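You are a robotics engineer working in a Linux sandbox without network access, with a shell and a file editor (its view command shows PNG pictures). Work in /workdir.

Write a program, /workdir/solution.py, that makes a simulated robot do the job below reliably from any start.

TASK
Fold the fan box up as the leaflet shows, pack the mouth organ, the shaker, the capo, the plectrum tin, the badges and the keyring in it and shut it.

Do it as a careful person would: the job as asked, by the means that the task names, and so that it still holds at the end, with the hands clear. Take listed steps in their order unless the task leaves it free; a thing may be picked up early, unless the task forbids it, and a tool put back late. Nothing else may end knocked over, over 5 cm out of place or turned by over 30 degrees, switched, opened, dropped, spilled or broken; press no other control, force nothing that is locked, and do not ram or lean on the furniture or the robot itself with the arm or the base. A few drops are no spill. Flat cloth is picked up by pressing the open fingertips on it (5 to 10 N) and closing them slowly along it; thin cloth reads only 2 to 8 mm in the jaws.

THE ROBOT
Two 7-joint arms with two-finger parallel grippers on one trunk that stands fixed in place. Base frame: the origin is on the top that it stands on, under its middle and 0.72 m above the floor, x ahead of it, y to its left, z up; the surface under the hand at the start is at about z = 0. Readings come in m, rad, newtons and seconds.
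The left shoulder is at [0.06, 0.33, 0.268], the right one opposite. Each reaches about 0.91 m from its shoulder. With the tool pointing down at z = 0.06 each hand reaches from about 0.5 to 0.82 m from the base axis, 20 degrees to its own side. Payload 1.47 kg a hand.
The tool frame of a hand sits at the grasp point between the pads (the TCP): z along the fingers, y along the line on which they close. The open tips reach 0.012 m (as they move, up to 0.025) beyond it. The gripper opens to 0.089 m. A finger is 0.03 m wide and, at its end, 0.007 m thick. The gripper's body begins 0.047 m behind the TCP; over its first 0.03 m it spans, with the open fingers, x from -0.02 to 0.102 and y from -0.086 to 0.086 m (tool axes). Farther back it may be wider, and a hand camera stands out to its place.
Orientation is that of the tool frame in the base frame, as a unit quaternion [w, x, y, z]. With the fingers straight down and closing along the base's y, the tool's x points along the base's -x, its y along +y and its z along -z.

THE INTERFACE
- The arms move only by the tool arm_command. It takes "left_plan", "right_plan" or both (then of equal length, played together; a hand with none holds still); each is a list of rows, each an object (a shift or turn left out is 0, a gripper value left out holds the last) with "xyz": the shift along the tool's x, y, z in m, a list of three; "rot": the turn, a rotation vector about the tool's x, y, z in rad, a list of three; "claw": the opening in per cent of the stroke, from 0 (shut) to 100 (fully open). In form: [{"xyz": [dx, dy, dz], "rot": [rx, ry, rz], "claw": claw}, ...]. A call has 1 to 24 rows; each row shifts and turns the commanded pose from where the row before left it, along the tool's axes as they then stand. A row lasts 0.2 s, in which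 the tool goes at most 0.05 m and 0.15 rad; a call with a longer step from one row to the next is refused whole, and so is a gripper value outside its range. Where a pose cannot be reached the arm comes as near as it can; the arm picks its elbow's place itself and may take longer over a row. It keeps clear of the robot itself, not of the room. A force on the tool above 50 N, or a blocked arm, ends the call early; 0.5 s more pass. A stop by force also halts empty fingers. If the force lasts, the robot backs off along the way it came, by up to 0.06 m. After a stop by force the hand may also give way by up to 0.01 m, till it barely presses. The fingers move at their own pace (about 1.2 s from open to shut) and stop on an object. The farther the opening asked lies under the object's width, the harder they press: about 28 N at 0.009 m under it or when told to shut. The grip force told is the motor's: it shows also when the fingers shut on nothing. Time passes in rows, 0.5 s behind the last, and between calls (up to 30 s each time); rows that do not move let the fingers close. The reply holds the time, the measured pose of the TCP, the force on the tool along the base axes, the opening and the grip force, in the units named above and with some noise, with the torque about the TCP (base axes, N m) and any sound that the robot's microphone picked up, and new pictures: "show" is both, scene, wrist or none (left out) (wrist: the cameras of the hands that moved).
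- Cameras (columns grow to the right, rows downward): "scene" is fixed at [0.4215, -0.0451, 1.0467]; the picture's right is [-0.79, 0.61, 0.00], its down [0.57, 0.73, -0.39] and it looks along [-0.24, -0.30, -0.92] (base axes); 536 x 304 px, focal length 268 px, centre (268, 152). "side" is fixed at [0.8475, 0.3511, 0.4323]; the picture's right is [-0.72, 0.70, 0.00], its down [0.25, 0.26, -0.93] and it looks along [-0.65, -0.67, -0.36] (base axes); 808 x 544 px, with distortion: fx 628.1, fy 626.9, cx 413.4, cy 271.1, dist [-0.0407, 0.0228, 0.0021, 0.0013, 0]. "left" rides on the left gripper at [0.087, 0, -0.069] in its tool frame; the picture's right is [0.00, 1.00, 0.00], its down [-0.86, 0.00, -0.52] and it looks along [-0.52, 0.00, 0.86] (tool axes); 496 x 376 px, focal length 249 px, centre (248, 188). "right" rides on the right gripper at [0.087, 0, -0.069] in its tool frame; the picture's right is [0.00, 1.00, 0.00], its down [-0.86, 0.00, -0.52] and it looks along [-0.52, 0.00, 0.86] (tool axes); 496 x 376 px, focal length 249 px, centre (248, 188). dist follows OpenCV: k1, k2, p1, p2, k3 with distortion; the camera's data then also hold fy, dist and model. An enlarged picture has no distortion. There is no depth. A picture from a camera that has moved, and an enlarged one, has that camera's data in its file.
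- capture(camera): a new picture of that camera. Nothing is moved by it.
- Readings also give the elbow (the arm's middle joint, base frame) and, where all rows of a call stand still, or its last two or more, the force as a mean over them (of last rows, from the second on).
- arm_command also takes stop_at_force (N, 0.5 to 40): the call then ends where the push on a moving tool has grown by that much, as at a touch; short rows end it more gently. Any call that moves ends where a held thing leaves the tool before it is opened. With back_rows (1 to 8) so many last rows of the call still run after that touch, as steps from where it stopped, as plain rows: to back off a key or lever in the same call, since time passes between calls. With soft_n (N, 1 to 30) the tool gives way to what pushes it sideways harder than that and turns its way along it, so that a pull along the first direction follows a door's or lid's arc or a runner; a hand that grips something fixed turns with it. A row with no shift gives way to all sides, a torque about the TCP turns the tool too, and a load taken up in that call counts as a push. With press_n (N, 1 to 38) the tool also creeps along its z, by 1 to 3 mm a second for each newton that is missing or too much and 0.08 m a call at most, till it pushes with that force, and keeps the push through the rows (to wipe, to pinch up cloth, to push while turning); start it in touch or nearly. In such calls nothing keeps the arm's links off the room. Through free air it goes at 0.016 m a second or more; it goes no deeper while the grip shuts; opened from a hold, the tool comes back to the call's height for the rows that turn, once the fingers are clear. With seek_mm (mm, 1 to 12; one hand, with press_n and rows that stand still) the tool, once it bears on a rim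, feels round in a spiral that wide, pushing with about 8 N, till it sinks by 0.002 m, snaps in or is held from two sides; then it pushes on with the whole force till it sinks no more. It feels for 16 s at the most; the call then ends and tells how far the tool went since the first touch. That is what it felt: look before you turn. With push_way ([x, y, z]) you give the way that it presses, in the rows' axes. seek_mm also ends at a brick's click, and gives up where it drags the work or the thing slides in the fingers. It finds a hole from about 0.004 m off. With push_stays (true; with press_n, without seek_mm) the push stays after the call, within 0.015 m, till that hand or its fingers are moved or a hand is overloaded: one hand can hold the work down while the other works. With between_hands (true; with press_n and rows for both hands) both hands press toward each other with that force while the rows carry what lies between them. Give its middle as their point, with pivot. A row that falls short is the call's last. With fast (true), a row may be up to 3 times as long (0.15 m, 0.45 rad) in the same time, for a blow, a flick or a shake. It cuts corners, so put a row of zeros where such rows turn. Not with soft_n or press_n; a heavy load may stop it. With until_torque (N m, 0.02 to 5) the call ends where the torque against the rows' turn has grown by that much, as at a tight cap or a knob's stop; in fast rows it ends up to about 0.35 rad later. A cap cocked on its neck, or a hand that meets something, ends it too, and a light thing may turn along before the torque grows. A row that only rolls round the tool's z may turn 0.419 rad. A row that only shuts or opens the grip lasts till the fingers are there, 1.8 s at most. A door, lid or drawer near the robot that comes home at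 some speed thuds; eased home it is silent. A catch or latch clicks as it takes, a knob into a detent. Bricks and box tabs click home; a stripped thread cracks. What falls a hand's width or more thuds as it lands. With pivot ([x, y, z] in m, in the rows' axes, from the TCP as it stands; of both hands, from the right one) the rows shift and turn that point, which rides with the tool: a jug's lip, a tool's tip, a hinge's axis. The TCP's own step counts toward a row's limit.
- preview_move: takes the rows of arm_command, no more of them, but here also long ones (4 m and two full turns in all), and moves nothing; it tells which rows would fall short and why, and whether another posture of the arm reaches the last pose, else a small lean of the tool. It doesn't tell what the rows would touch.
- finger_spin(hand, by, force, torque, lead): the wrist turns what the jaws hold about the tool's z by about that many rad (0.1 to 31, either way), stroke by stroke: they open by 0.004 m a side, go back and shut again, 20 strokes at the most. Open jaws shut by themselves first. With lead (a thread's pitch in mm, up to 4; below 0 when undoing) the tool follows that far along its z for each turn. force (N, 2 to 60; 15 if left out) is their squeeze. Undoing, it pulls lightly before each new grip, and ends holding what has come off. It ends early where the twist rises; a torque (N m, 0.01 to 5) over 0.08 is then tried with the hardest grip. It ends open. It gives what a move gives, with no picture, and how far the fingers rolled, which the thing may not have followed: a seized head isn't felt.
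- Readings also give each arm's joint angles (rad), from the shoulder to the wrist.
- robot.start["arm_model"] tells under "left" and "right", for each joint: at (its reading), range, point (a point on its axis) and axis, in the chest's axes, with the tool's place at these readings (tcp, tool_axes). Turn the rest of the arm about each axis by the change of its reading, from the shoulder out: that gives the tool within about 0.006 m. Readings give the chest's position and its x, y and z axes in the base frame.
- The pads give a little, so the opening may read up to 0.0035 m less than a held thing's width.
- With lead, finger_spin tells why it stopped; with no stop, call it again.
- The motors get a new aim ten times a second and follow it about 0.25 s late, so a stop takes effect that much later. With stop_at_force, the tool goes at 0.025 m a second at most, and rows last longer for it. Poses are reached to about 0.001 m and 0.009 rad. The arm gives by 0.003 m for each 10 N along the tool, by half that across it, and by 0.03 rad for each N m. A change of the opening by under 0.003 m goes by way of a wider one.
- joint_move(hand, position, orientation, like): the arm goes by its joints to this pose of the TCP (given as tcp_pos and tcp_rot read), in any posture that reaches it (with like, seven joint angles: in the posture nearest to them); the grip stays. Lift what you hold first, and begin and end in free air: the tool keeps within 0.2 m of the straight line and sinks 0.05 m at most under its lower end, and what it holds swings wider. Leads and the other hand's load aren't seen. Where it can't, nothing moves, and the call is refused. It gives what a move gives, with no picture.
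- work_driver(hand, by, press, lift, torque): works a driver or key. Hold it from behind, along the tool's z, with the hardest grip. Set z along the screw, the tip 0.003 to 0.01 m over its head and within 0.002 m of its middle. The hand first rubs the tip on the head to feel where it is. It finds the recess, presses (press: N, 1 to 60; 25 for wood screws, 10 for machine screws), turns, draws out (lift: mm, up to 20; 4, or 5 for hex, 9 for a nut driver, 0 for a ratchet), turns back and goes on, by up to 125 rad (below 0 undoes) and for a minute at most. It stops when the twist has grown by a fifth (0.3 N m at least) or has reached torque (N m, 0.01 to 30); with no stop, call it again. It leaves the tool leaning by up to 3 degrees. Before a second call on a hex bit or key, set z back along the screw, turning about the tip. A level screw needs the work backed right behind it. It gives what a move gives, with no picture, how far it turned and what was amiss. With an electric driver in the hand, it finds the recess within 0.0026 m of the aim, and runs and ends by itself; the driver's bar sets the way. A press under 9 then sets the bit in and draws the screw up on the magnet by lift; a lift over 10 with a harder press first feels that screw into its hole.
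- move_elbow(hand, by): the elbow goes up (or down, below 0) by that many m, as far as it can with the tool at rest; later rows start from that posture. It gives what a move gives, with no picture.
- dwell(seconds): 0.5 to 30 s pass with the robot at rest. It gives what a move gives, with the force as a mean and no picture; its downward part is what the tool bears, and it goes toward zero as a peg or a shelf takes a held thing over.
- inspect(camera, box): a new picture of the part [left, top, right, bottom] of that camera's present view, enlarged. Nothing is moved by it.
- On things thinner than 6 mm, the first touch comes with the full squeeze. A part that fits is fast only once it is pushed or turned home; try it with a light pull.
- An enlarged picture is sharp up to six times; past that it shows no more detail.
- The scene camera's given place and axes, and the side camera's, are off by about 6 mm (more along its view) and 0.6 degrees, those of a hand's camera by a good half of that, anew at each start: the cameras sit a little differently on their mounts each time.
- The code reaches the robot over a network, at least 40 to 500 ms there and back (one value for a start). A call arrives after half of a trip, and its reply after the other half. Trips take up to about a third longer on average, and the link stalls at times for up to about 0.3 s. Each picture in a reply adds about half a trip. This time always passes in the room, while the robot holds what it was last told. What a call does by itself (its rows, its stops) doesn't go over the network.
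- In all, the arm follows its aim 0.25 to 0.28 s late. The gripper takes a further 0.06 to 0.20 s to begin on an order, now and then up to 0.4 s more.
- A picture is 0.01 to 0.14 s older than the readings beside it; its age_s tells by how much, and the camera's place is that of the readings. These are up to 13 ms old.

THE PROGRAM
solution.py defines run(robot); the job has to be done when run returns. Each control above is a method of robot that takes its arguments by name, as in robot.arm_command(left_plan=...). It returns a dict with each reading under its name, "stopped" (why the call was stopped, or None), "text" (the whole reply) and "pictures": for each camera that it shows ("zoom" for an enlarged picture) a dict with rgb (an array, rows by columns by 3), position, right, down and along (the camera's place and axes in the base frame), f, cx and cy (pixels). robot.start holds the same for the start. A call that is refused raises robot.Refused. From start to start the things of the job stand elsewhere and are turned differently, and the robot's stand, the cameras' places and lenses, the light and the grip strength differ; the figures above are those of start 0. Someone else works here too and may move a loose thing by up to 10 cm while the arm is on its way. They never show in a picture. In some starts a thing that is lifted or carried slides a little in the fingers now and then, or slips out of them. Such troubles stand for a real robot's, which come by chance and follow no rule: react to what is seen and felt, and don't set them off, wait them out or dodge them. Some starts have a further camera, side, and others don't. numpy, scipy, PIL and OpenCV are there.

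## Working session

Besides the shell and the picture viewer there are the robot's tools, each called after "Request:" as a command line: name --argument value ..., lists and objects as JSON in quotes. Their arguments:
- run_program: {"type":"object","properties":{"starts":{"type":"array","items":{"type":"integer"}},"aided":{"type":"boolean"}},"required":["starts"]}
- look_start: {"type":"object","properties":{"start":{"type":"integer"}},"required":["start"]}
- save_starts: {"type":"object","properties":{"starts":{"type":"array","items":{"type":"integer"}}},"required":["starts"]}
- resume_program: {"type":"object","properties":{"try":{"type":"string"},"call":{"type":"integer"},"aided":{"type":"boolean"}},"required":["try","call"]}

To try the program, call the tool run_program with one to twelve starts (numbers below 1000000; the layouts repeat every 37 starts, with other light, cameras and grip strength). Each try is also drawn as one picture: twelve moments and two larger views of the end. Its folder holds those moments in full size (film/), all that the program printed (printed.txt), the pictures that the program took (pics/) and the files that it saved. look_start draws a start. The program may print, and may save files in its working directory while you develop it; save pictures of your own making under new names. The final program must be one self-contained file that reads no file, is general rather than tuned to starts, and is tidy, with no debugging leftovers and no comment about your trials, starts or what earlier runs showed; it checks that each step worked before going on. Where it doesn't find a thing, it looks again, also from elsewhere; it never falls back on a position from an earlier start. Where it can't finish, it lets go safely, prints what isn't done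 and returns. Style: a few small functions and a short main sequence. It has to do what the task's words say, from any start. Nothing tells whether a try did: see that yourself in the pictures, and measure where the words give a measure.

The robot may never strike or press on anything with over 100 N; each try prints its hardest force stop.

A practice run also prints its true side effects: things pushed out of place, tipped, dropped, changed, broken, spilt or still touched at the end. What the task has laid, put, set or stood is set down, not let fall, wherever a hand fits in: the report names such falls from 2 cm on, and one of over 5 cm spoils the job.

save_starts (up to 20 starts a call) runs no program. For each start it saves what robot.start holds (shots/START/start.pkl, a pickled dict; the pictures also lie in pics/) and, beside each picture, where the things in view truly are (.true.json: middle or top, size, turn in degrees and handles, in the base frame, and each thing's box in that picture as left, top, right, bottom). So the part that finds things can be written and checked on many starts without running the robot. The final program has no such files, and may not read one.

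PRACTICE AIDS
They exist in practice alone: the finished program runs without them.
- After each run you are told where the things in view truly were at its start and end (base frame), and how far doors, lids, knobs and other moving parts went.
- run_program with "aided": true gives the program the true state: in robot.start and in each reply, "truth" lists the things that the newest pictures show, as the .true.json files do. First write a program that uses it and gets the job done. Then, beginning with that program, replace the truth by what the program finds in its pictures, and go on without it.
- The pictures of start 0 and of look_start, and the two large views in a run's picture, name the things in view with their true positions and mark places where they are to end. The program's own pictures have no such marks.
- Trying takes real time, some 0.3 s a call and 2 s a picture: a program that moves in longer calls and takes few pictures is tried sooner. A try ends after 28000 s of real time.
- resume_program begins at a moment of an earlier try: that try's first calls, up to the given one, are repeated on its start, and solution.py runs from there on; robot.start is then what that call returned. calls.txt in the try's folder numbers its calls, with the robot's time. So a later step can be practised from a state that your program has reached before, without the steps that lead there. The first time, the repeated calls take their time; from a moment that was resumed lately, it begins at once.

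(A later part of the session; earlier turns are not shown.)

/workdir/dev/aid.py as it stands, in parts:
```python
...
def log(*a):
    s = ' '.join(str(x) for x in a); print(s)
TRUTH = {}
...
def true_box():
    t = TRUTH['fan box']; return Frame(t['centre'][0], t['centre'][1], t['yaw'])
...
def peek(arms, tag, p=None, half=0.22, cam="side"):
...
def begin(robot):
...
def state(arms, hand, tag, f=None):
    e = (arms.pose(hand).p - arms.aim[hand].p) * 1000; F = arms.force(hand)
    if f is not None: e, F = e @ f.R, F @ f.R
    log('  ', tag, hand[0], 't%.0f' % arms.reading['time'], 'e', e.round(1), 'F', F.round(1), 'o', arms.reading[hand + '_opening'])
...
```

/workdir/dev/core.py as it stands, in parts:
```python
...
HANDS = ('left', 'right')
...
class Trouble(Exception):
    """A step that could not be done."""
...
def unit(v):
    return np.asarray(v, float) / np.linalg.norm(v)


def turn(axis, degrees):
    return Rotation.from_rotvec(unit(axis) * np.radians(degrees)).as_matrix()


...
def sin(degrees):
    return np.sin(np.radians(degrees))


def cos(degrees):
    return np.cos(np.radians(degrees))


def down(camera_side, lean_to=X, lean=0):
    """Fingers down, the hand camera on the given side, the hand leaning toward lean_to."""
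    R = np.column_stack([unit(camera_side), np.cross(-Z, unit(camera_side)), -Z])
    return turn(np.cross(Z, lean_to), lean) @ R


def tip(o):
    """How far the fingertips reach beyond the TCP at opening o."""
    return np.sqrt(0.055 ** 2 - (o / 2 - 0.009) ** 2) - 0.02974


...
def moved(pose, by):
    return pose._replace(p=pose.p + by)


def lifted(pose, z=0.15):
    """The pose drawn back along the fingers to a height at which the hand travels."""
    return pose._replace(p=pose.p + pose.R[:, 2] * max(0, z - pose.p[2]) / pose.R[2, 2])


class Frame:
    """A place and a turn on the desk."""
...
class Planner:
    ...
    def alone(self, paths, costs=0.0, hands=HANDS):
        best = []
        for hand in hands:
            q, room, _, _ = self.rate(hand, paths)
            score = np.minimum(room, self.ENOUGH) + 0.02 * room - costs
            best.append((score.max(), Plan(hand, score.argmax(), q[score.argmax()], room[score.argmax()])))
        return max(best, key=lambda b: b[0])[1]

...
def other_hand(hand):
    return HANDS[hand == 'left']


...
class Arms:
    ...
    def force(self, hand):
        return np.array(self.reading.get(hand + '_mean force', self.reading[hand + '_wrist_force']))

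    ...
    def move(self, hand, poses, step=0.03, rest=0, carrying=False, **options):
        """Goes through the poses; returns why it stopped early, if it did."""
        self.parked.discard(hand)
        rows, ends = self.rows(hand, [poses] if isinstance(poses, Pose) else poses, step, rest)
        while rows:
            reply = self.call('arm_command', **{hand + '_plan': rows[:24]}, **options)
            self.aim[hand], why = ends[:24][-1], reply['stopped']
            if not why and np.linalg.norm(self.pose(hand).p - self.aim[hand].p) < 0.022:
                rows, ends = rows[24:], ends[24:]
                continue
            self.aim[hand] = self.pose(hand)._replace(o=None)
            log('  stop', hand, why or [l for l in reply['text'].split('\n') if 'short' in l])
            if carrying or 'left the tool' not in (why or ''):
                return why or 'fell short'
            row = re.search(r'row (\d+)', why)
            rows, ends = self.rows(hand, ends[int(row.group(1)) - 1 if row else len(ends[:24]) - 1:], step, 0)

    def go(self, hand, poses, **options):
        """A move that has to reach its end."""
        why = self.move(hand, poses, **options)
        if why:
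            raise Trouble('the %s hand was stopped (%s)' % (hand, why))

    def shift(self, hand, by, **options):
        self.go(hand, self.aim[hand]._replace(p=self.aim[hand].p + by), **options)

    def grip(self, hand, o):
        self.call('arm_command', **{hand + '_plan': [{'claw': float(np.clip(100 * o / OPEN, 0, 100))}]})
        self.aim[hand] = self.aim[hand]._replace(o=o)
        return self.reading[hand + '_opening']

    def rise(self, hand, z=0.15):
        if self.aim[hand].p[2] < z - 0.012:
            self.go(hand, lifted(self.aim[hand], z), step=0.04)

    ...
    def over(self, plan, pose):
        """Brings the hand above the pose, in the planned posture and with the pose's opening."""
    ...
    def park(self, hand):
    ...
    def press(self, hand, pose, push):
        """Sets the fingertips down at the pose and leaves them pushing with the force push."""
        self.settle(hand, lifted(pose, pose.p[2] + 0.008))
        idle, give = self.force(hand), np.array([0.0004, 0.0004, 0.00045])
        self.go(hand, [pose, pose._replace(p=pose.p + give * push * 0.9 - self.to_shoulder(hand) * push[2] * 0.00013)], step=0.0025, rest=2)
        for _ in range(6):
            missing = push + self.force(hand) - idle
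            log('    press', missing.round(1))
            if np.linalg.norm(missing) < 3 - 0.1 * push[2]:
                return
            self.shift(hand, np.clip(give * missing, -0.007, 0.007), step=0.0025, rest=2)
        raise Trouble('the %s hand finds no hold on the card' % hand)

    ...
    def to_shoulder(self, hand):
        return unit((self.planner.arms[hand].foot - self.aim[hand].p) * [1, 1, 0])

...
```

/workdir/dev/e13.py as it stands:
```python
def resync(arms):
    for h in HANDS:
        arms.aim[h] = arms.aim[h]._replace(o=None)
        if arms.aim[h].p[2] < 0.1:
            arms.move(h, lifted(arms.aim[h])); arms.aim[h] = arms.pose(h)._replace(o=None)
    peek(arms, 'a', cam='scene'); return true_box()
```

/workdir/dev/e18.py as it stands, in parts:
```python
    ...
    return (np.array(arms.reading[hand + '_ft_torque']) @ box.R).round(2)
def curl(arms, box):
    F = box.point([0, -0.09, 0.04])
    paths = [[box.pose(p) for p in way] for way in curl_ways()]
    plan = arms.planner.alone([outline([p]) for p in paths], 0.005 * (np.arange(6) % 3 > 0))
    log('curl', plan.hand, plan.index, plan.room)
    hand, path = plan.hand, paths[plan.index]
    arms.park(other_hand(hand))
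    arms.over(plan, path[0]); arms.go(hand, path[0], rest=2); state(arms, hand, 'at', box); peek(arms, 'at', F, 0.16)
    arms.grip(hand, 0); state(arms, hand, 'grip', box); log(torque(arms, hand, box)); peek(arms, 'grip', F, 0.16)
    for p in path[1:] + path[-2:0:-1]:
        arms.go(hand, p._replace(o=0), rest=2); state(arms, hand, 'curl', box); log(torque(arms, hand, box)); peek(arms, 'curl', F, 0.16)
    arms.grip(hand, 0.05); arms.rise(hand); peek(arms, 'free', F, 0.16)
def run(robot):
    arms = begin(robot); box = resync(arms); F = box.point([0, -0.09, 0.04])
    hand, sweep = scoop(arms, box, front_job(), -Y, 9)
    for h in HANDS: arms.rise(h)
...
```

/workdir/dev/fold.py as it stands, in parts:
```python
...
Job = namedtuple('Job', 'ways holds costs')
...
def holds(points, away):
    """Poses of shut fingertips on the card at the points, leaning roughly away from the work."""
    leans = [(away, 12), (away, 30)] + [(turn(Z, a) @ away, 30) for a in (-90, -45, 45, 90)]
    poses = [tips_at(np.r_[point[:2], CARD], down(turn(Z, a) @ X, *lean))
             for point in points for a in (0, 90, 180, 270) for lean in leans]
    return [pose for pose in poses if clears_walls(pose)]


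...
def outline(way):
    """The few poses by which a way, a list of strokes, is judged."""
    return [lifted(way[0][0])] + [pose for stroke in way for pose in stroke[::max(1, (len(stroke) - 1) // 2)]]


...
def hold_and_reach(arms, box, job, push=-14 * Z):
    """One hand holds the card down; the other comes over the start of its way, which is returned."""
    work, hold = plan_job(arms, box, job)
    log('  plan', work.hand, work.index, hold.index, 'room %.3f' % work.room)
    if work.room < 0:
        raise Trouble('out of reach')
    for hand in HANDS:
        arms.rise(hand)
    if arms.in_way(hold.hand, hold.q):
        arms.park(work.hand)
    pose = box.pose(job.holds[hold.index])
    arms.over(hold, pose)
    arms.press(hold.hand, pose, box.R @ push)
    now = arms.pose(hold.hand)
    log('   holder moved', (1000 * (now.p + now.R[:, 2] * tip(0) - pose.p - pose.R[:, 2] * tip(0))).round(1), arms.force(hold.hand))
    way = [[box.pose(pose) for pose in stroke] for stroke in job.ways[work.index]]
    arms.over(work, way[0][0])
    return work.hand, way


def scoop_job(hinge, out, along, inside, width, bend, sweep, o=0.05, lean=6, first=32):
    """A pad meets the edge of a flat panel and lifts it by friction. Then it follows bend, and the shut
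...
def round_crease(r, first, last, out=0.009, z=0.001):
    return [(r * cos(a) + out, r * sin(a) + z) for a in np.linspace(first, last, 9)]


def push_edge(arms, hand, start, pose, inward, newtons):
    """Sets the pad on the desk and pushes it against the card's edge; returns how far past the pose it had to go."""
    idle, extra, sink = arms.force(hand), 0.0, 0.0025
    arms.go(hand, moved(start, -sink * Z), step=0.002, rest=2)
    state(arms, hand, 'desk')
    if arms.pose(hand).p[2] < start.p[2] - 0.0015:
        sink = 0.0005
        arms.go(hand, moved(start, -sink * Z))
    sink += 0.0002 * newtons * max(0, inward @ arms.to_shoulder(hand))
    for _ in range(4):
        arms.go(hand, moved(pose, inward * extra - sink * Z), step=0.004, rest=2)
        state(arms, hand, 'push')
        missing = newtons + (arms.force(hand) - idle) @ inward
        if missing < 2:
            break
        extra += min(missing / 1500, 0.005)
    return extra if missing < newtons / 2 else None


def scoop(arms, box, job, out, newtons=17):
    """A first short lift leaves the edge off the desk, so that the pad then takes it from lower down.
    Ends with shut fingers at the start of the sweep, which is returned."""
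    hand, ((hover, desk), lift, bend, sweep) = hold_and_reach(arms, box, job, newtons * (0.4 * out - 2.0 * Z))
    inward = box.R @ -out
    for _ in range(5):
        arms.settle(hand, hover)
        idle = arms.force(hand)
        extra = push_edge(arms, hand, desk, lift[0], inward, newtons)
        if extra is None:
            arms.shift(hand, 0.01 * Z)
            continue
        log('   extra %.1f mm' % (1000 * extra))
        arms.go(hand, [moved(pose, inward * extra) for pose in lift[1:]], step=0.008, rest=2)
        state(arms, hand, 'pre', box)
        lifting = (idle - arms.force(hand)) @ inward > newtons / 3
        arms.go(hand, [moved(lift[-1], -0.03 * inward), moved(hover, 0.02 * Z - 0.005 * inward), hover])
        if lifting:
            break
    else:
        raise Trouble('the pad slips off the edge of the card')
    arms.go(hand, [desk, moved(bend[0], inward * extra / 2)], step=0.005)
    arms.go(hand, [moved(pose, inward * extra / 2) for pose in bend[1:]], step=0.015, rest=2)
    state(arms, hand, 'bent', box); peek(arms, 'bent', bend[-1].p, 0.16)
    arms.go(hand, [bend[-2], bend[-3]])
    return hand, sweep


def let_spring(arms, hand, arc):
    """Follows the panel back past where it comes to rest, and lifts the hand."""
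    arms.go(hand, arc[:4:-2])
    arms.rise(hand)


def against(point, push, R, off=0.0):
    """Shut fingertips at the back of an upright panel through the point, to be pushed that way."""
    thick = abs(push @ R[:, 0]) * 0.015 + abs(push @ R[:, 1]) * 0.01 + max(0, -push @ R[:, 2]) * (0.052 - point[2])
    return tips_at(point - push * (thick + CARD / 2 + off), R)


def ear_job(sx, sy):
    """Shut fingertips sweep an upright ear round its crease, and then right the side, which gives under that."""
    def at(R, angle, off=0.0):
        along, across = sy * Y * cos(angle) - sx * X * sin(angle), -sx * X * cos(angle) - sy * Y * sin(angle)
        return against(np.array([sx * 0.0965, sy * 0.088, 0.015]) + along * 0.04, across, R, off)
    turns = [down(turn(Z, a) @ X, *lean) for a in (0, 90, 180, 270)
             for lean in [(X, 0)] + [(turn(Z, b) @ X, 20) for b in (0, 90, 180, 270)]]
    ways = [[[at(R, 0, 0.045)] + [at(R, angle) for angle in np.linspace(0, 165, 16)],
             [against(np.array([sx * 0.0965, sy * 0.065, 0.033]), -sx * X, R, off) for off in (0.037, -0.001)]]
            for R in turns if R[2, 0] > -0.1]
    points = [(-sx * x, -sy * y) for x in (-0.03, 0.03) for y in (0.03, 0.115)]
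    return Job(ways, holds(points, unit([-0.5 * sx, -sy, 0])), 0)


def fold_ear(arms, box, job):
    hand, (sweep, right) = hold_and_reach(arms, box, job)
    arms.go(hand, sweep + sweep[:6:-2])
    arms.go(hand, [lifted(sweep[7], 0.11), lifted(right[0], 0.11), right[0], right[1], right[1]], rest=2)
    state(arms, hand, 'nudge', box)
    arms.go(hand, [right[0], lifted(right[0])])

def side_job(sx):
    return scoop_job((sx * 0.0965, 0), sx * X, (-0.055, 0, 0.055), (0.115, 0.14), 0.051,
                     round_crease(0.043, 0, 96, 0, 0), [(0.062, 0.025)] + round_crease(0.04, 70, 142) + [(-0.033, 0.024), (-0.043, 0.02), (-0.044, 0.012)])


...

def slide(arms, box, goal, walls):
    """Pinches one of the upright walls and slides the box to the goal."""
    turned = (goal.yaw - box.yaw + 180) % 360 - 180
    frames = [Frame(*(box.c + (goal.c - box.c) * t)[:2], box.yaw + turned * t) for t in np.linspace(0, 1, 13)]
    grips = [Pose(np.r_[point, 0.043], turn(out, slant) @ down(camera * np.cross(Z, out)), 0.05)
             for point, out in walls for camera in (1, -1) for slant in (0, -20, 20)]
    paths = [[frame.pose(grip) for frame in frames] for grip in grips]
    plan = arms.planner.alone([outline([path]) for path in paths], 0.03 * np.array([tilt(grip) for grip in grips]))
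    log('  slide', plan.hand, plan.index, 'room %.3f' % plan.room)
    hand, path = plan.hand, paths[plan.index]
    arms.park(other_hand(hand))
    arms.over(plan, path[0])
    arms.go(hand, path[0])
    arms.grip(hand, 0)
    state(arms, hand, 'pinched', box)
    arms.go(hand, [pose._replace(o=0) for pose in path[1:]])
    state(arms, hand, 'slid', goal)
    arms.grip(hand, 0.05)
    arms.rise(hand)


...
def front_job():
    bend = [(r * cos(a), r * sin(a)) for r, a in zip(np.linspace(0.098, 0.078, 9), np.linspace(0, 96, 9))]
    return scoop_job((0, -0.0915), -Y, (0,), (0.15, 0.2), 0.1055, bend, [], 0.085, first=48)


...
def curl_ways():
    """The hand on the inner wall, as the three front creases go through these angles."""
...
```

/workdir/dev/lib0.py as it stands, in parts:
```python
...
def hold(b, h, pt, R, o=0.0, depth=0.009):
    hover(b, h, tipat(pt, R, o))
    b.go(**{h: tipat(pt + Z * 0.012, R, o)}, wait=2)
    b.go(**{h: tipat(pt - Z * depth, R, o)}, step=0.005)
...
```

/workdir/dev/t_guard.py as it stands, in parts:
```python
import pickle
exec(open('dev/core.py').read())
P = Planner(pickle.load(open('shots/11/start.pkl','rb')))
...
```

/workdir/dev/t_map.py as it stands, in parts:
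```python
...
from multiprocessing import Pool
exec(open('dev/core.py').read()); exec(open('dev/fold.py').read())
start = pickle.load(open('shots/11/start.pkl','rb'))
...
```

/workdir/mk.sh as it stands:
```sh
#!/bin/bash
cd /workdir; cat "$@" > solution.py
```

Request:
run_program --starts '[5,6,14,17]' --aided true

```text
start 5: the program crashed; ended at 58 s after 27 calls; force stops 1, the hardest at 50 N; side effects: fan box is still touched; fan box right side is still touched; picture: runs/043_start5/film.png
truly, at the start (base frame, m): fan box middle [0.303, 0.154, 0.002], turned 46.0 degrees; mouth organ middle [0.35, -0.128, 0.019], turned 179.0 degrees; fan box inside top [0.301, 0.155, 0.003], turned 46.0 degrees; shaker middle [0.342, -0.288, 0.018], turned -180.0 degrees; capo middle [0.346, -0.208, 0.017], turned 175.0 degrees; plectrum tin middle [0.24, -0.123, 0.016], turned 174.0 degrees; badges middle [0.232, -0.282, 0.017], turned 177.0 degrees; keyring middle [0.236, -0.203, 0.018], turned -179.0 degrees; fan box inner wall middle [0.428, 0.033, 0.002], turned to 0.0 degrees (shut 90.0, open 0.0); fan box wall top middle [0.408, 0.053, 0.002], turned to -0.0 degrees (shut 90.0, open 0.0); fan box front wall middle [0.387, 0.073, 0.002], turned to -0.0 degrees (shut 90.0, open 0.0); fan box right front ear middle [0.472, 0.16, 0.002], turned to -0.0 degrees (shut 90.0, open 0.0); fan box left front ear middle [0.303, -0.015, 0.002], turned to -0.0 degrees (shut 90.0, open 0.0); fan box right side middle [0.387, 0.242, 0.002], turned to 0.0 degrees (shut 90.0, open 0.0); fan box left side middle [0.218, 0.066, 0.002], turned to 0.0 degrees (shut 90.0, open 0.0); gift board middle [0.301, -0.206, 0.004], turned 177.0 degrees
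truly, at the end (base frame, m): fan box middle [0.303, 0.155, 0.002], turned 46.0 degrees; mouth organ middle [0.35, -0.128, 0.019], turned 179.0 degrees; fan box inside top [0.302, 0.156, 0.003], turned 46.0 degrees; shaker middle [0.342, -0.288, 0.018], turned -180.0 degrees; capo middle [0.346, -0.208, 0.017], turned 175.0 degrees; plectrum tin middle [0.24, -0.123, 0.016], turned 174.0 degrees; badges middle [0.232, -0.282, 0.017], turned 177.0 degrees; keyring middle [0.236, -0.203, 0.018], turned -179.0 degrees; fan box right front ear middle [0.465, 0.164, 0.025], turned to -42.0 degrees (shut 90.0, open 0.0); fan box right side middle [0.372, 0.226, 0.027], turned to 83.2 degrees (shut 90.0, open 0.0); fan box left side middle [0.218, 0.067, 0.002], turned to 0.1 degrees (shut 90.0, open 0.0); fan box front wall middle [0.387, 0.073, 0.002], turned to 0.0 degrees (shut 90.0, open 0.0); fan box left front ear middle [0.303, -0.015, 0.002], turned to 0.0 degrees (shut 90.0, open 0.0); fan box wall top middle [0.408, 0.053, 0.002], turned to -0.0 degrees (shut 90.0, open 0.0); fan box inner wall middle [0.429, 0.034, 0.002], turned to -0.0 degrees (shut 90.0, open 0.0); fan box right back ear middle [0.306, 0.316, 0.025], turned to -42.1 degrees (shut 90.0, open 0.0)
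truly, parts that move: fan box inner wall turns from 90 (shut) to 0 (open) degrees: 0 at the start, 0 to 0 on the way, -0 at the end; fan box wall top turns from 90 (shut) to 0 (open) degrees: -0 at the start, -0 to -0 on the way, -0 at the end; fan box front wall turns from 90 (shut) to 0 (open) degrees: -0 at the start, -0 to -0 on the way, 0 at the end; fan box right front ear turns from 90 (shut) to 0 (open) degrees: -0 at the start, -78.9 to -0 on the way, -42 at the end; fan box left front ear turns from 90 (shut) to 0 (open) degrees: -0 at the start, -0 to -0 on the way, 0 at the end; fan box right side turns from 90 (shut) to 0 (open) degrees: 0 at the start, 0 to 161.4 on the way, 83.2 at the end; fan box left side turns from 90 (shut) to 0 (open) degrees: 0 at the start, 0 to 0.1 on the way, 0.1 at the end; fan box right back ear turns from 90 (shut) to 0 (open) degrees: 0 at the start, -78.8 to 0 on the way, -42.1 at the end
   a [0.303, 0.154, 0.002] 46.0 0 
  plan left 0 20 room 0.036
    press [-0.8 -2.  -9.7]
    press [-0.6 -3.6 -1.5]
   holder moved [-0.2 -1.  -2. ] [-5.04 -8.56 32.1 ]
   desk l t30 e [-0.3 -1.   2.1] F [-0.8  2.   5.5] o 0.0504
   push l t32 e [5.6 3.2 3.2] F [ 7.7 11.3  2.6] o 0.0523
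   push l t34 e [6.9 4.6 3.1] F [10.6 13.7  1.3] o 0.0532
   extra 2.4 mm
   pre l t36 e [ 6.  -1.5  4.4] F [14.8  1.9  4.2] o 0.0528
   bent l t42 e [-1.9 -0.5 -1. ] F [ 3.7  1.9 -0.8] o 0.051
   bent [0.303, 0.155, 0.002] 46.0 0 rs=102
   over l t55 e [ 2.  -5.5 10.4] F [ 5.7  0.8 19.8] o 0.0001
   over [0.303, 0.155, 0.002] 46.0 0 rbe=-79 rfe=-79 rs=161
  stop left stopped in row 8 (left hand): the force on the tool passed its limit at 50 N (the readings are from after the stop); the commanded pose is now the measured one
Traceback (most recent call last):
  File "solution.py", line 658, in run
    side_test(arms, box, sx); box = true_box()
    ~~~~~~~~~^^^^^^^^^^^^^^^
  File "solution.py", line 652, in side_test
    overbend(arms, box, hand, sweep)
    ~~~~~~~~^^^^^^^^^^^^^^^^^^^^^^^^
  File "solution.py", line 646, in overbend
    arms.go(hand, sweep[::-2] + sweep[:1], rest=2); peek(arms, 'rest', box.c, 0.2)
    ~~~~~~~^^^^^^^^^^^^^^^^^^^^^^^^^^^^^^^^^^^^^^^
  File "solution.py", line 278, in go
    raise Trouble('the %s hand was stopped (%s)' % (hand, why))
<run_path>.Trouble: the left hand was stopped (stopped in row 8 (left hand): the force on the tool passed its limit at 50 N (the readings are from after the stop); the commanded pose is now the measured one)

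start 6: the program crashed; ended at 114 s after 53 calls; force stops 1, the hardest at 50 N; side effects: fan box is still touched; fan box left side is still touched; picture: runs/043_start6/film.png
truly, at the start (base frame, m): fan box middle [0.312, 0.184, 0.002], turned 51.0 degrees; mouth organ middle [0.229, -0.286, 0.019], turned -41.0 degrees; fan box inside top [0.311, 0.185, 0.003], turned 51.0 degrees; shaker middle [0.339, -0.169, 0.018], turned -40.0 degrees; capo middle [0.284, -0.228, 0.017], turned -45.0 degrees; plectrum tin middle [0.31, -0.361, 0.016], turned -46.0 degrees; badges middle [0.419, -0.244, 0.017], turned -43.0 degrees; keyring middle [0.364, -0.303, 0.018], turned -39.0 degrees; fan box left front ear middle [0.325, 0.015, 0.002], turned to -0.0 degrees (shut 90.0, open 0.0); fan box inner wall middle [0.447, 0.073, 0.002], turned to 0.0 degrees (shut 90.0, open 0.0); fan box wall top middle [0.425, 0.091, 0.002], turned to -0.0 degrees (shut 90.0, open 0.0); fan box front wall middle [0.403, 0.109, 0.002], turned to -0.0 degrees (shut 90.0, open 0.0); fan box left side middle [0.234, 0.09, 0.002], turned to 0.0 degrees (shut 90.0, open 0.0); gift board middle [0.317, -0.258, 0.004], turned -43.0 degrees; lead tester power switch middle [0.025, -0.578, 0.122], turned to -0.0 degrees (shut 0.0, open 50.0); fan box right front ear middle [0.48, 0.203, 0.002], turned to -0.0 degrees (shut 90.0, open 0.0)
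truly, at the end (base frame, m): fan box middle [0.317, 0.194, 0.002], turned 51.0 degrees; mouth organ middle [0.229, -0.286, 0.019], turned -41.0 degrees; fan box inside top [0.316, 0.195, 0.003], turned 51.0 degrees; shaker middle [0.339, -0.169, 0.018], turned -40.0 degrees; capo middle [0.284, -0.228, 0.017], turned -45.0 degrees; plectrum tin middle [0.31, -0.361, 0.016], turned -46.0 degrees; badges middle [0.419, -0.244, 0.017], turned -43.0 degrees; keyring middle [0.364, -0.303, 0.018], turned -39.0 degrees; fan box left side middle [0.268, 0.133, 0.019], turned to 136.1 degrees (shut 90.0, open 0.0); fan box right side middle [0.379, 0.27, 0.027], turned to 87.0 degrees (shut 90.0, open 0.0); fan box left front ear middle [0.357, 0.057, 0.021], turned to -5.9 degrees (shut 90.0, open 0.0); fan box left back ear middle [0.176, 0.205, 0.021], turned to -5.9 degrees (shut 90.0, open 0.0); fan box back wall middle [0.227, 0.268, 0.002], turned to 0.3 degrees (shut 90.0, open 0.0); fan box right back ear middle [0.307, 0.354, 0.026], turned to -42.2 degrees (shut 90.0, open 0.0); fan box front wall middle [0.408, 0.12, 0.002], turned to 1.0 degrees (shut 90.0, open 0.0); fan box right front ear middle [0.477, 0.215, 0.026], turned to -41.6 degrees (shut 90.0, open 0.0)
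truly, parts that move: fan box left front ear turns from 90 (shut) to 0 (open) degrees: -0 at the start, -5.9 to -0 on the way, -5.9 at the end; fan box inner wall turns from 90 (shut) to 0 (open) degrees: 0 at the start, 0 to 0 on the way, -0 at the end; fan box wall top turns from 90 (shut) to 0 (open) degrees: -0 at the start, -0 to -0 on the way, -0 at the end; fan box front wall turns from 90 (shut) to 0 (open) degrees: -0 at the start, -0 to 1 on the way, 1 at the end; fan box left side turns from 90 (shut) to 0 (open) degrees: 0 at the start, -0.1 to 136.1 on the way, 136.1 at the end; lead tester power switch turns from 0 (shut) to 50 (open) degrees: -0 at the start, -0 to -0 on the way, -0 at the end; fan box right front ear turns from 90 (shut) to 0 (open) degrees: -0 at the start, -78.5 to -0 on the way, -41.6 at the end; fan box right back ear turns from 90 (shut) to 0 (open) degrees: 0 at the start, -78.5 to 0 on the way, -42.2 at the end
   a [0.312, 0.184, 0.002] 51.0 0 
  plan left 0 20 room 0.036
    press [ 1.5 -2.7 -9.8]
    press [-1.1 -5.1 -1.5]
   holder moved [-0.1  1.2 -2.3] [-5.49 -9.96 32.44]
   desk l t32 e [ 1.1 -0.7  2.1] F [-1.4  0.8  3.5] o 0.0501
   push l t34 e [6.7 3.2 3.5] F [ 7.3 11.1  2.6] o 0.0523
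   push l t36 e [8.1 4.9 3.4] F [ 8.7 13.4  2.2] o 0.0528
   extra 2.6 mm
   pre l t38 e [ 7.3 -3.1  3.6] F [13.8  1.7  2.8] o 0.0528
   bent l t44 e [ 0.3 -0.8 -0.5] F [ 4.   1.5 -1.4] o 0.051
   bent [0.313, 0.185, 0.002] 51.0 0 rs=100
   over l t57 e [ 4.  -6.8 10.1] F [ 8.5 -0.4 16.3] o 0.0001
   over [0.313, 0.185, 0.002] 51.0 0 rbe=-78 rfe=-78 rs=161
   rest [0.313, 0.186, 0.002] 51.0 0 rbe=-41 rfe=-41 rs=92
   over l t66 e [ 0.3 -2.6  5.9] F [ 3.8  3.6 13.8] o 0.0001
   over [0.313, 0.186, 0.002] 51.0 0 rbe=-78 rfe=-78 rs=161
   rest [0.313, 0.186, 0.002] 51.0 0 rbe=-43 rfe=-42 rs=83
  plan right 6 44 room 0.044
    press [-7.5 -5.  -3.1]
    press [-4.5 -2.5  0.7]
   holder moved [ 0.7 -0.1 -0.6] [-0.21  2.99 34.27]
   desk r t94 e [1.5 0.4 2. ] F [-0.5 -1.   3.6] o 0.0495
   push r t97 e [-5.3 -7.8  0.4] F [-13.9 -17.3  14.2] o 0.0544
   extra 0.0 mm
   pre r t99 e [-10.2  -2.2  -5.7] F [-20.6  -0.9   2.8] o 0.0535
   bent r t105 e [-0.8 -1.8 -0.1] F [-3.5 -0.3  0.4] o 0.0503
   bent [0.311, 0.184, 0.002] 50.0 0 ls=100 rbe=-43 rfe=-42 rs=83
  stop right stopped in row 14 (left hand): the force on the tool passed its limit at 50 N (the readings are from after the stop); the commanded pose is now the measured one
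Traceback (most recent call last):
  File "solution.py", line 658, in run
    side_test(arms, box, sx); box = true_box()
    ~~~~~~~~~^^^^^^^^^^^^^^^
  File "solution.py", line 652, in side_test
    overbend(arms, box, hand, sweep)
    ~~~~~~~~^^^^^^^^^^^^^^^^^^^^^^^^
  File "solution.py", line 641, in overbend
    arms.go(hand, sweep[:-1]); arms.go(hand, sweep[-1], step=0.004, rest=2)
    ~~~~~~~^^^^^^^^^^^^^^^^^^
  File "solution.py", line 278, in go
    raise Trouble('the %s hand was stopped (%s)' % (hand, why))
<run_path>.Trouble: the right hand was stopped (stopped in row 14 (left hand): the force on the tool passed its limit at 50 N (the readings are from after the stop); the commanded pose is now the measured one)

start 14: the program crashed; ended at 16 s after 8 calls; force stops 0; side effects: fan box is still touched; picture: runs/043_start14/film.png
truly, at the start (base frame, m): fan box middle [0.37, 0.24, 0.002], turned -1.0 degrees; mouth organ middle [0.216, -0.132, 0.019], turned -90.0 degrees; fan box inside top [0.37, 0.242, 0.003], turned -1.0 degrees; shaker middle [0.375, -0.139, 0.018], turned -89.0 degrees; capo middle [0.295, -0.135, 0.017], turned -94.0 degrees; plectrum tin middle [0.211, -0.242, 0.016], turned -95.0 degrees; badges middle [0.371, -0.248, 0.017], turned -92.0 degrees; keyring middle [0.291, -0.245, 0.018], turned -88.0 degrees; fan box wall top middle [0.367, 0.094, 0.002], turned to -0.0 degrees (shut 90.0, open 0.0); fan box front wall middle [0.368, 0.123, 0.002], turned to -0.0 degrees (shut 90.0, open 0.0); fan box inner wall middle [0.367, 0.066, 0.002], turned to -0.0 degrees (shut 90.0, open 0.0); fan box right front ear middle [0.49, 0.121, 0.002], turned to -0.0 degrees (shut 90.0, open 0.0); fan box left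 front ear middle [0.246, 0.125, 0.002], turned to -0.0 degrees (shut 90.0, open 0.0); gift board middle [0.294, -0.18, 0.004], turned -92.0 degrees; fan box right side middle [0.492, 0.238, 0.002], turned to 0.0 degrees (shut 90.0, open 0.0); fan box left side middle [0.248, 0.242, 0.002], turned to 0.0 degrees (shut 90.0, open 0.0)
truly, at the end (base frame, m): fan box middle [0.37, 0.241, 0.002], turned -1.0 degrees; mouth organ middle [0.216, -0.132, 0.019], turned -90.0 degrees; fan box inside top [0.37, 0.242, 0.003], turned -1.0 degrees; shaker middle [0.375, -0.139, 0.018], turned -89.0 degrees; capo middle [0.295, -0.135, 0.017], turned -94.0 degrees; plectrum tin middle [0.211, -0.242, 0.016], turned -95.0 degrees; badges middle [0.371, -0.248, 0.017], turned -92.0 degrees; keyring middle [0.291, -0.245, 0.018], turned -88.0 degrees; fan box back wall middle [0.372, 0.358, 0.002], turned to 0.1 degrees (shut 90.0, open 0.0); fan box left side middle [0.248, 0.243, 0.002], turned to 0.1 degrees (shut 90.0, open 0.0); fan box left back ear middle [0.25, 0.359, 0.002], turned to 0.1 degrees (shut 90.0, open 0.0); fan box front wall middle [0.368, 0.123, 0.002], turned to -0.0 degrees (shut 90.0, open 0.0); fan box right side middle [0.492, 0.239, 0.002], turned to 0.0 degrees (shut 90.0, open 0.0); fan box left front ear middle [0.246, 0.125, 0.002], turned to -0.0 degrees (shut 90.0, open 0.0); fan box right back ear middle [0.494, 0.355, 0.002], turned to 0.1 degrees (shut 90.0, open 0.0); fan box lid middle [0.374, 0.47, 0.002], turned to -0.1 degrees (shut 90.0, open 0.0)
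truly, parts that move: fan box wall top turns from 90 (shut) to 0 (open) degrees: -0 at the start, -0 to -0 on the way, -0 at the end; fan box front wall turns from 90 (shut) to 0 (open) degrees: -0 at the start, -0 to -0 on the way, -0 at the end; fan box inner wall turns from 90 (shut) to 0 (open) degrees: -0 at the start, -0 to -0 on the way, -0 at the end; fan box right front ear turns from 90 (shut) to 0 (open) degrees: -0 at the start, -0 to -0 on the way, -0 at the end; fan box left front ear turns from 90 (shut) to 0 (open) degrees: -0 at the start, -0 to -0 on the way, -0 at the end; fan box right side turns from 90 (shut) to 0 (open) degrees: 0 at the start, 0 to 0 on the way, 0 at the end; fan box left side turns from 90 (shut) to 0 (open) degrees: 0 at the start, 0 to 0.1 on the way, 0.1 at the end; fan box lid turns from 90 (shut) to 0 (open) degrees: 0 at the start, -0.1 to 0 on the way, -0.1 at the end
   a [0.37, 0.24, 0.002] -1.0 0 
  plan left 13 77 room 0.036
    press [  3.9  -2.  -20. ]
    press [  1.1  -7.2 -10.9]
  stop right []
Traceback (most recent call last):
  File "solution.py", line 658, in run
    side_test(arms, box, sx); box = true_box()
    ~~~~~~~~~^^^^^^^^^^^^^^^
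  File "solution.py", line 648, in side_test
    hand, sweep = scoop(arms, box, side_job(sx), sx * X)
                  ~~~~~^^^^^^^^^^^^^^^^^^^^^^^^^^^^^^^^^
  File "solution.py", line 500, in scoop
    hand, ((hover, desk), lift, bend, sweep) = hold_and_reach(arms, box, job, newtons * (0.4 * out - 2.0 * Z))
                                               ~~~~~~~~~~~~~~^^^^^^^^^^^^^^^^^^^^^^^^^^^^^^^^^^^^^^^^^^^^^^^^^
  File "solution.py", line 450, in hold_and_reach
    arms.press(hold.hand, pose, box.R @ push)
    ~~~~~~~~~~^^^^^^^^^^^^^^^^^^^^^^^^^^^^^^^
  File "solution.py", line 338, in press
    self.shift(hand, np.clip(give * missing, -0.007, 0.007), step=0.0025, rest=2)
    ~~~~~~~~~~^^^^^^^^^^^^^^^^^^^^^^^^^^^^^^^^^^^^^^^^^^^^^^^^^^^^^^^^^^^^^^^^^^^
  File "solution.py", line 281, in shift
    self.go(hand, self.aim[hand]._replace(p=self.aim[hand].p + by), **options)
    ~~~~~~~^^^^^^^^^^^^^^^^^^^^^^^^^^^^^^^^^^^^^^^^^^^^^^^^^^^^^^^^^^^^^^^^^^^
  File "solution.py", line 278, in go
    raise Trouble('the %s hand was stopped (%s)' % (hand, why))
<run_path>.Trouble: the right hand was stopped (fell short)

start 17: the program crashed; ended at 82 s after 45 calls; force stops 0; side effects: fan box is still touched; fan box right side is still touched; picture: runs/043_start17/film.png
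truly, at the start (base frame, m): fan box middle [0.275, 0.207, 0.002], turned 6.0 degrees; mouth organ middle [0.392, -0.1, 0.019], turned 180.0 degrees; fan box inside top [0.274, 0.208, 0.003], turned 6.0 degrees; shaker middle [0.386, -0.26, 0.018], turned -179.0 degrees; capo middle [0.389, -0.18, 0.017], turned 176.0 degrees; plectrum tin middle [0.282, -0.096, 0.016], turned 175.0 degrees; badges middle [0.276, -0.256, 0.017], turned 178.0 degrees; keyring middle [0.279, -0.176, 0.018], turned -178.0 degrees; fan box right front ear middle [0.408, 0.102, 0.002], turned to -0.0 degrees (shut 90.0, open 0.0); fan box inner wall middle [0.292, 0.033, 0.002], turned to 0.0 degrees (shut 90.0, open 0.0); fan box wall top middle [0.289, 0.061, 0.002], turned to -0.0 degrees (shut 90.0, open 0.0); fan box right side middle [0.396, 0.219, 0.002], turned to 0.0 degrees (shut 90.0, open 0.0); fan box front wall middle [0.286, 0.09, 0.002], turned to -0.0 degrees (shut 90.0, open 0.0); gift board middle [0.344, -0.179, 0.004], turned 178.0 degrees; fan box right back ear middle [0.384, 0.335, 0.002], turned to 0.0 degrees (shut 90.0, open 0.0); fan box left front ear middle [0.165, 0.078, 0.002], turned to -0.0 degrees (shut 90.0, open 0.0)
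truly, at the end (base frame, m): fan box middle [0.274, 0.208, 0.002], turned 5.0 degrees; mouth organ middle [0.392, -0.1, 0.019], turned 180.0 degrees; fan box inside top [0.273, 0.21, 0.003], turned 5.0 degrees; shaker middle [0.386, -0.26, 0.018], turned -179.0 degrees; capo middle [0.389, -0.18, 0.017], turned 176.0 degrees; plectrum tin middle [0.282, -0.096, 0.016], turned 175.0 degrees; badges middle [0.276, -0.256, 0.017], turned 178.0 degrees; keyring middle [0.279, -0.176, 0.018], turned -178.0 degrees; fan box right side middle [0.362, 0.216, 0.026], turned to 106.4 degrees (shut 90.0, open 0.0); fan box right front ear middle [0.392, 0.109, 0.032], turned to -43.5 degrees (shut 90.0, open 0.0); fan box front wall middle [0.284, 0.092, 0.002], turned to 0.0 degrees (shut 90.0, open 0.0); fan box right back ear middle [0.371, 0.327, 0.031], turned to -43.4 degrees (shut 90.0, open 0.0); fan box back wall middle [0.263, 0.325, 0.002], turned to 0.1 degrees (shut 90.0, open 0.0); fan box wall top middle [0.287, 0.063, 0.002], turned to -0.0 degrees (shut 90.0, open 0.0); fan box left front ear middle [0.163, 0.08, 0.002], turned to 0.0 degrees (shut 90.0, open 0.0); fan box left side middle [0.152, 0.197, 0.002], turned to 0.1 degrees (shut 90.0, open 0.0)
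truly, parts that move: fan box right front ear turns from 90 (shut) to 0 (open) degrees: -0 at the start, -78.4 to -0 on the way, -43.5 at the end; fan box inner wall turns from 90 (shut) to 0 (open) degrees: 0 at the start, 0 to 0 on the way, -0 at the end; fan box wall top turns from 90 (shut) to 0 (open) degrees: -0 at the start, -0 to -0 on the way, -0 at the end; fan box right side turns from 90 (shut) to 0 (open) degrees: 0 at the start, 0 to 160.9 on the way, 106.4 at the end; fan box front wall turns from 90 (shut) to 0 (open) degrees: -0 at the start, -0 to -0 on the way, 0 at the end; fan box right back ear turns from 90 (shut) to 0 (open) degrees: 0 at the start, -78.4 to 0 on the way, -43.4 at the end; fan box left front ear turns from 90 (shut) to 0 (open) degrees: -0 at the start, -0 to -0 on the way, 0 at the end; fan box left side turns from 90 (shut) to 0 (open) degrees: 0 at the start, 0 to 0.1 on the way, 0.1 at the end
]
    press [-2.4 -3.2 -9.2]
    press [-0.3  2.9  6.5]
    press [ 0.4 -0.9 -5.3]
   holder moved [ 0.5 -0.8 -2. ] [-6.01 -1.76 28.2 ]
   desk r t24 e [0.7 1.1 1.7] F [ 0.  -1.7  3.6] o 0.0503
   push r t26 e [5.7 2.3 3.6] F [7.5 3.2 3.2] o 0.052
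   push r t28 e [9.2 2.1 3.5] F [13.7  5.8  0.7] o 0.0535
   push r t29 e [10.9  2.1  3.5] F [14.7  5.5  0.4] o 0.0538
   extra 6.9 mm
   pre r t31 e [9.7 0.2 2.7] F [12.7  1.7  2.5] o 0.0532
   bent r t37 e [ 1.8  0.4 -1.4] F [ 4.2  1.8 -0.6] o 0.0513
   bent [0.274, 0.206, 0.002] 5.0 0 rs=98
   over r t52 e [ 8.   2.7 11.9] F [ 7.7 -1.9 15.5] o 0.0001
   over [0.274, 0.206, 0.001] 5.0 0 rbe=-77 rfe=-77 rs=161
   rest [0.275, 0.206, 0.002] 5.0 0 rbe=-41 rfe=-41 rs=93
   over r t64 e [ 2.3  3.6 10.9] F [ 1.3 -4.  16.4] o 0.0001
   over [0.275, 0.206, 0.001] 5.0 0 rbe=-78 rfe=-78 rs=161
   rest [0.275, 0.206, 0.002] 5.0 0 rbe=-44 rfe=-44 rs=96
  plan left 7 45 room 0.018
    press [ -8.4  -5.8 -12.3]
    press [-10.   -3.6  -6.9]
  stop right []
Traceback (most recent call last):
  File "solution.py", line 658, in run
    side_test(arms, box, sx); box = true_box()
    ~~~~~~~~~^^^^^^^^^^^^^^^
  File "solution.py", line 648, in side_test
    hand, sweep = scoop(arms, box, side_job(sx), sx * X)
                  ~~~~~^^^^^^^^^^^^^^^^^^^^^^^^^^^^^^^^^
  File "solution.py", line 500, in scoop
    hand, ((hover, desk), lift, bend, sweep) = hold_and_reach(arms, box, job, newtons * (0.4 * out - 2.0 * Z))
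                                               ~~~~~~~~~~~~~~^^^^^^^^^^^^^^^^^^^^^^^^^^^^^^^^^^^^^^^^^^^^^^^^^
  File "solution.py", line 450, in hold_and_reach
    arms.press(hold.hand, pose, box.R @ push)
    ~~~~~~~~~~^^^^^^^^^^^^^^^^^^^^^^^^^^^^^^^
  File "solution.py", line 338, in press
    self.shift(hand, np.clip(give * missing, -0.007, 0.007), step=0.0025, rest=2)
    ~~~~~~~~~~^^^^^^^^^^^^^^^^^^^^^^^^^^^^^^^^^^^^^^^^^^^^^^^^^^^^^^^^^^^^^^^^^^^
  File "solution.py", line 281, in shift
    self.go(hand, self.aim[hand]._replace(p=self.aim[hand].p + by), **options)
    ~~~~~~~^^^^^^^^^^^^^^^^^^^^^^^^^^^^^^^^^^^^^^^^^^^^^^^^^^^^^^^^^^^^^^^^^^^
  File "solution.py", line 278, in go
    raise Trouble('the %s hand was stopped (%s)' % (hand, why))
<run_path>.Trouble: the right hand was stopped (fell short)
```

```bash
cd /workdir
grep -h "stop .*short" runs/*/printed.txt | sort | uniq -c | sort -rn | head -5; grep -h "stop " runs/*/printed.txt | cut -c1-170 | sed 's/[0-9]\+/N/g' | sort | uniq -c | sort -rn | head -12; cat dev/e15.py | head -30
```

```text
      1   stop left ['left hand out of reach, approached as far as the arm can: row 2 (row 2: the arm would meet the other arm; short by 0.023 m and 0.0 rad)']
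      4   stop right stopped in row N (right hand): the held thing left the tool; the commanded pose is now the measured one
      4   stop right []
      2   stop right stopped in row N (right hand): the force on the tool passed its limit at N N (the readings are from after the stop); the commanded pose is now the measured 
      1   stop right stopped in row N (left hand): the force on the tool passed its limit at N N (the readings are from after the stop); the commanded pose is now the measured 
      1   stop left stopped in row N (left hand): the force on the tool passed its limit at N N (the readings are from after the stop); the commanded pose is now the measured on
      1   stop left []
      1   stop left ['left hand out of reach, approached as far as the arm can: row N (row N: the arm would meet the other arm; short by N.N m and N.N rad)']
def ang(arms):
    TRUTH.clear(); note(arms.call('capture', camera='side'))
    return angles().get('right side')
def run(robot):
    arms = begin(robot); box = true_box(); hand = 'right'
    arms.aim[hand] = arms.aim[hand]._replace(o=0.0)
    R = down(box.R @ Y); R = R if R[:, 0] @ arms.pose(hand).R[:, 0] > 0 else down(box.R @ -Y)
    y = box.local(arms.pose(hand).p)[1]
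    def at(d, z=0.035): return tips_at(box.point([0.0965 + d, y, z]), R)
    def probe(tag, d, back):
        arms.go(hand, at(d), step=0.01, rest=6); F = arms.force(hand) @ box.R - idle; a = ang(arms)
        s = '%s d %.0f angle %s F %s' % (tag, d * 1000, a, F.round(1))
        if back is not None:
            arms.go(hand, at(back), step=0.01); s += ' rest %s' % ang(arms)
        log(s)
    arms.go(hand, [at(0.06, 0.08), at(0.05)], rest=8); idle = arms.force(hand) @ box.R; log('start', ang(arms))
    for d in (0.024, 0.02, 0.016, 0.012, 0.006, 0.0, -0.008, 0.0, 0.006, 0.012, 0.016, 0.02, 0.024, 0.03): probe('out', d, None)
    arms.go(hand, [at(0.05), at(0.05, 0.08), at(-0.02, 0.08), at(-0.02)])
    for d in (0.005, 0.009, 0.013, 0.018, 0.024): probe('in', d, -0.02)
    arms.go(hand, [at(-0.02, 0.08), at(0.06, 0.08), at(0.06)])
    for d in (0.02, 0.012, 0.006): probe('out', d, 0.06)
```

```bash
cd /workdir && python - <<'E'
s=open('dev/core.py').read()
s=s.replace("if not why and np.linalg.norm(self.pose(hand).p - self.aim[hand].p) < 0.022:","if not why and 'short by' not in reply['text']:")
s=s.replace('''    def shift(self, hand, by, **options):''','''    def follow(self, hand, poses, along, lag=0.0):
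        """Goes from pose to pose and makes up for how far the arm gives in the direction along."""
        for pose in poses:
            self.go(hand, moved(pose, lag * along), step=0.01, rest=2)
            lag = np.clip(lag + along @ (pose.p - self.pose(hand).p), -0.012, 0.012)
            if np.linalg.norm(self.force(hand)) > 28:
                raise Trouble('the card jams under the %s hand' % hand)
        return lag

    def shift(self, hand, by, **options):''')
s=s.replace("            log('    press', missing.round(1))\n","")
open('dev/core.py','w').write(s)

s=open('dev/fold.py').read()
a=s.index("def side_job"); b=s.index("def slide")
s=s[:a]+'''def flap_job(hinge, out, along, inside, width):
    """After the scoop, the shut fingertips lay the panel over and take it down by its free edge."""
    edge = [(width * cos(a) + ahead, width * sin(a) + z) for a, ahead, z in
            ((128, 0.007, 0.002), (128, -0.005, 0.002), (142, -0.004, 0.002), (156, -0.003, 0.002), (166, -0.002, 0.001))]
    return scoop_job(hinge, out, along, inside, width, round_crease(width - 0.008, 0, 96, 0, 0),
                     [(width + 0.011, 0.025)] + round_crease(width - 0.011, 70, 128) + edge)


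def side_job(sx):
    return flap_job((sx * 0.0965, 0), sx * X, (-0.05, 0, 0.05), (0.115, 0.14), 0.051)


def fold_flap(arms, box, job, out):
    """Card springs back by half, so the panel is bent as far as it goes."""
    hand, sweep = scoop(arms, box, job, out)
    arms.go(hand, [lifted(arms.aim[hand], 0.09), lifted(sweep[0], 0.09)._replace(o=None)])
    arms.grip(hand, 0)
    arms.go(hand, sweep[:-5])
    arms.follow(hand, sweep[-5:], box.R @ out)
    for _ in range(4):
        if arms.force(hand)[2] < 13:
            arms.shift(hand, -0.003 * Z + 0.001 * arms.to_shoulder(hand), step=0.003, rest=2)
    state(arms, hand, 'over', box); peek(arms, 'over', box.c)
    arms.go(hand, moved(sweep[-5], 0.03 * Z - 0.01 * box.R @ out), step=0.012)
    arms.rise(hand)


'''+s[b:]
a=s.index("def ear_job"); b=s.index("def flap_job")
s=s[:a]+'''def ear_job(sx, sy):
    """Shut fingertips sweep an upright ear round its crease."""
    def at(R, angle, off=0.0):
        along, across = sy * Y * cos(angle) - sx * X * sin(angle), -sx * X * cos(angle) - sy * Y * sin(angle)
        return against(np.array([sx * 0.0965, sy * 0.088, 0.015]) + along * 0.04, across, R, off)
    turns = [down(turn(Z, a) @ X, *lean) for a in (0, 90, 180, 270)
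             for lean in [(X, 0)] + [(turn(Z, b) @ X, 20) for b in (0, 90, 180, 270)]]
    ways = [[[at(R, -65, 0.006)] + [at(R, angle) for angle in np.linspace(-45, 165, 20)]] for R in turns if R[2, 0] > -0.1]
    points = [(-sx * x, -sy * y) for x in (-0.03, 0.03) for y in (0.03, 0.115)]
    return Job(ways, holds(points, unit([-0.5 * sx, -sy, 0])), 0)


def fold_ear(arms, box, job):
    hand, (sweep,) = hold_and_reach(arms, box, job)
    arms.go(hand, sweep + sweep[:10:-2])
    arms.rise(hand)


'''+s[b:]
a=s.index("def let_spring"); b=s.index("def against")
s=s[:a]+s[b:]
s=s.replace("max(1, (len(stroke) - 1) // 2)","max(1, (len(stroke) - 1) // 4)")
s=s.replace("    state(arms, hand, 'desk')\n","").replace("        state(arms, hand, 'push')\n","")
s=s.replace("""    now = arms.pose(hold.hand)
    log('   holder moved', (1000 * (now.p + now.R[:, 2] * tip(0) - pose.p - pose.R[:, 2] * tip(0))).round(1), arms.force(hold.hand))
""","")
s=s.replace("        log('   extra %.1f mm' % (1000 * extra))\n","")
s=s.replace("newtons * (0.4 * out - 2.0 * Z)","newtons * (0.35 * out - 1.8 * Z)")
s=s.replace("    state(arms, hand, 'pinched', box)\n","").replace("    state(arms, hand, 'slid', goal)\n","")
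s=s.replace("    state(arms, hand, 'bent', box); peek(arms, 'bent', bend[-1].p, 0.16)\n","    peek(arms, 'bent', box.c)\n")
s+='''

def curl(arms, box):
    paths = [[box.pose(p) for p in way] for way in curl_ways()]
    plan = arms.planner.alone([outline([p]) for p in paths], 0.005 * (np.arange(6) % 3 > 0))
    log('  curl', plan.hand, plan.index, 'room %.3f' % plan.room)
    hand, path = plan.hand, paths[plan.index]
    arms.park(other_hand(hand))
    arms.over(plan, path[0])
    arms.go(hand, path[0])
    arms.grip(hand, 0)
    arms.go(hand, [pose._replace(o=0) for pose in path[1:] + path[-2:0:-1]])
    arms.grip(hand, 0.05)
    arms.rise(hand)
'''
open('dev/fold.py','w').write(s)
E
cat > dev/e21.py <<'E'
def look(arms, box, tag):
    peek(arms, tag, box.c, 0.25)
    if 'fan box' not in TRUTH: peek(arms, tag, cam='scene')
    return true_box()
SIDES = [((sx * 0.0965, 0), sx * X) for sx in (1, -1)]
def run(robot):
    arms = begin(robot); box = resync(arms)
    for sx in (1, -1):
        fold_flap(arms, box, side_job(sx), sx * X); box = look(arms, box, 'side')
    for h in HANDS: arms.rise(h)
    goal = Frame(0.345, 0.15, 14); slide(arms, box, goal, SIDES); box = look(arms, goal, 'slid')
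    for sy in (-1, 1):
        for sx in (1, -1):
            fold_ear(arms, box, ear_job(sx, sy)); box = look(arms, box, 'ear')
    hand, _ = scoop(arms, box, front_job(), -Y, 12)
    arms.rise(hand); arms.rise(other_hand(hand)); box = look(arms, box, 'front')
    curl(arms, box); box = look(arms, box, 'curled')
    for side in SIDES:
        slide(arms, box, box, [side]); box = look(arms, box, 'squared')
E
./mk.sh dev/core.py dev/aid.py dev/fold.py dev/e13.py dev/e21.py; python -c "exec(open('/workdir/solution.py').read()); side_job(1); ear_job(1,1); front_job()"
```

```text
(no output)
```

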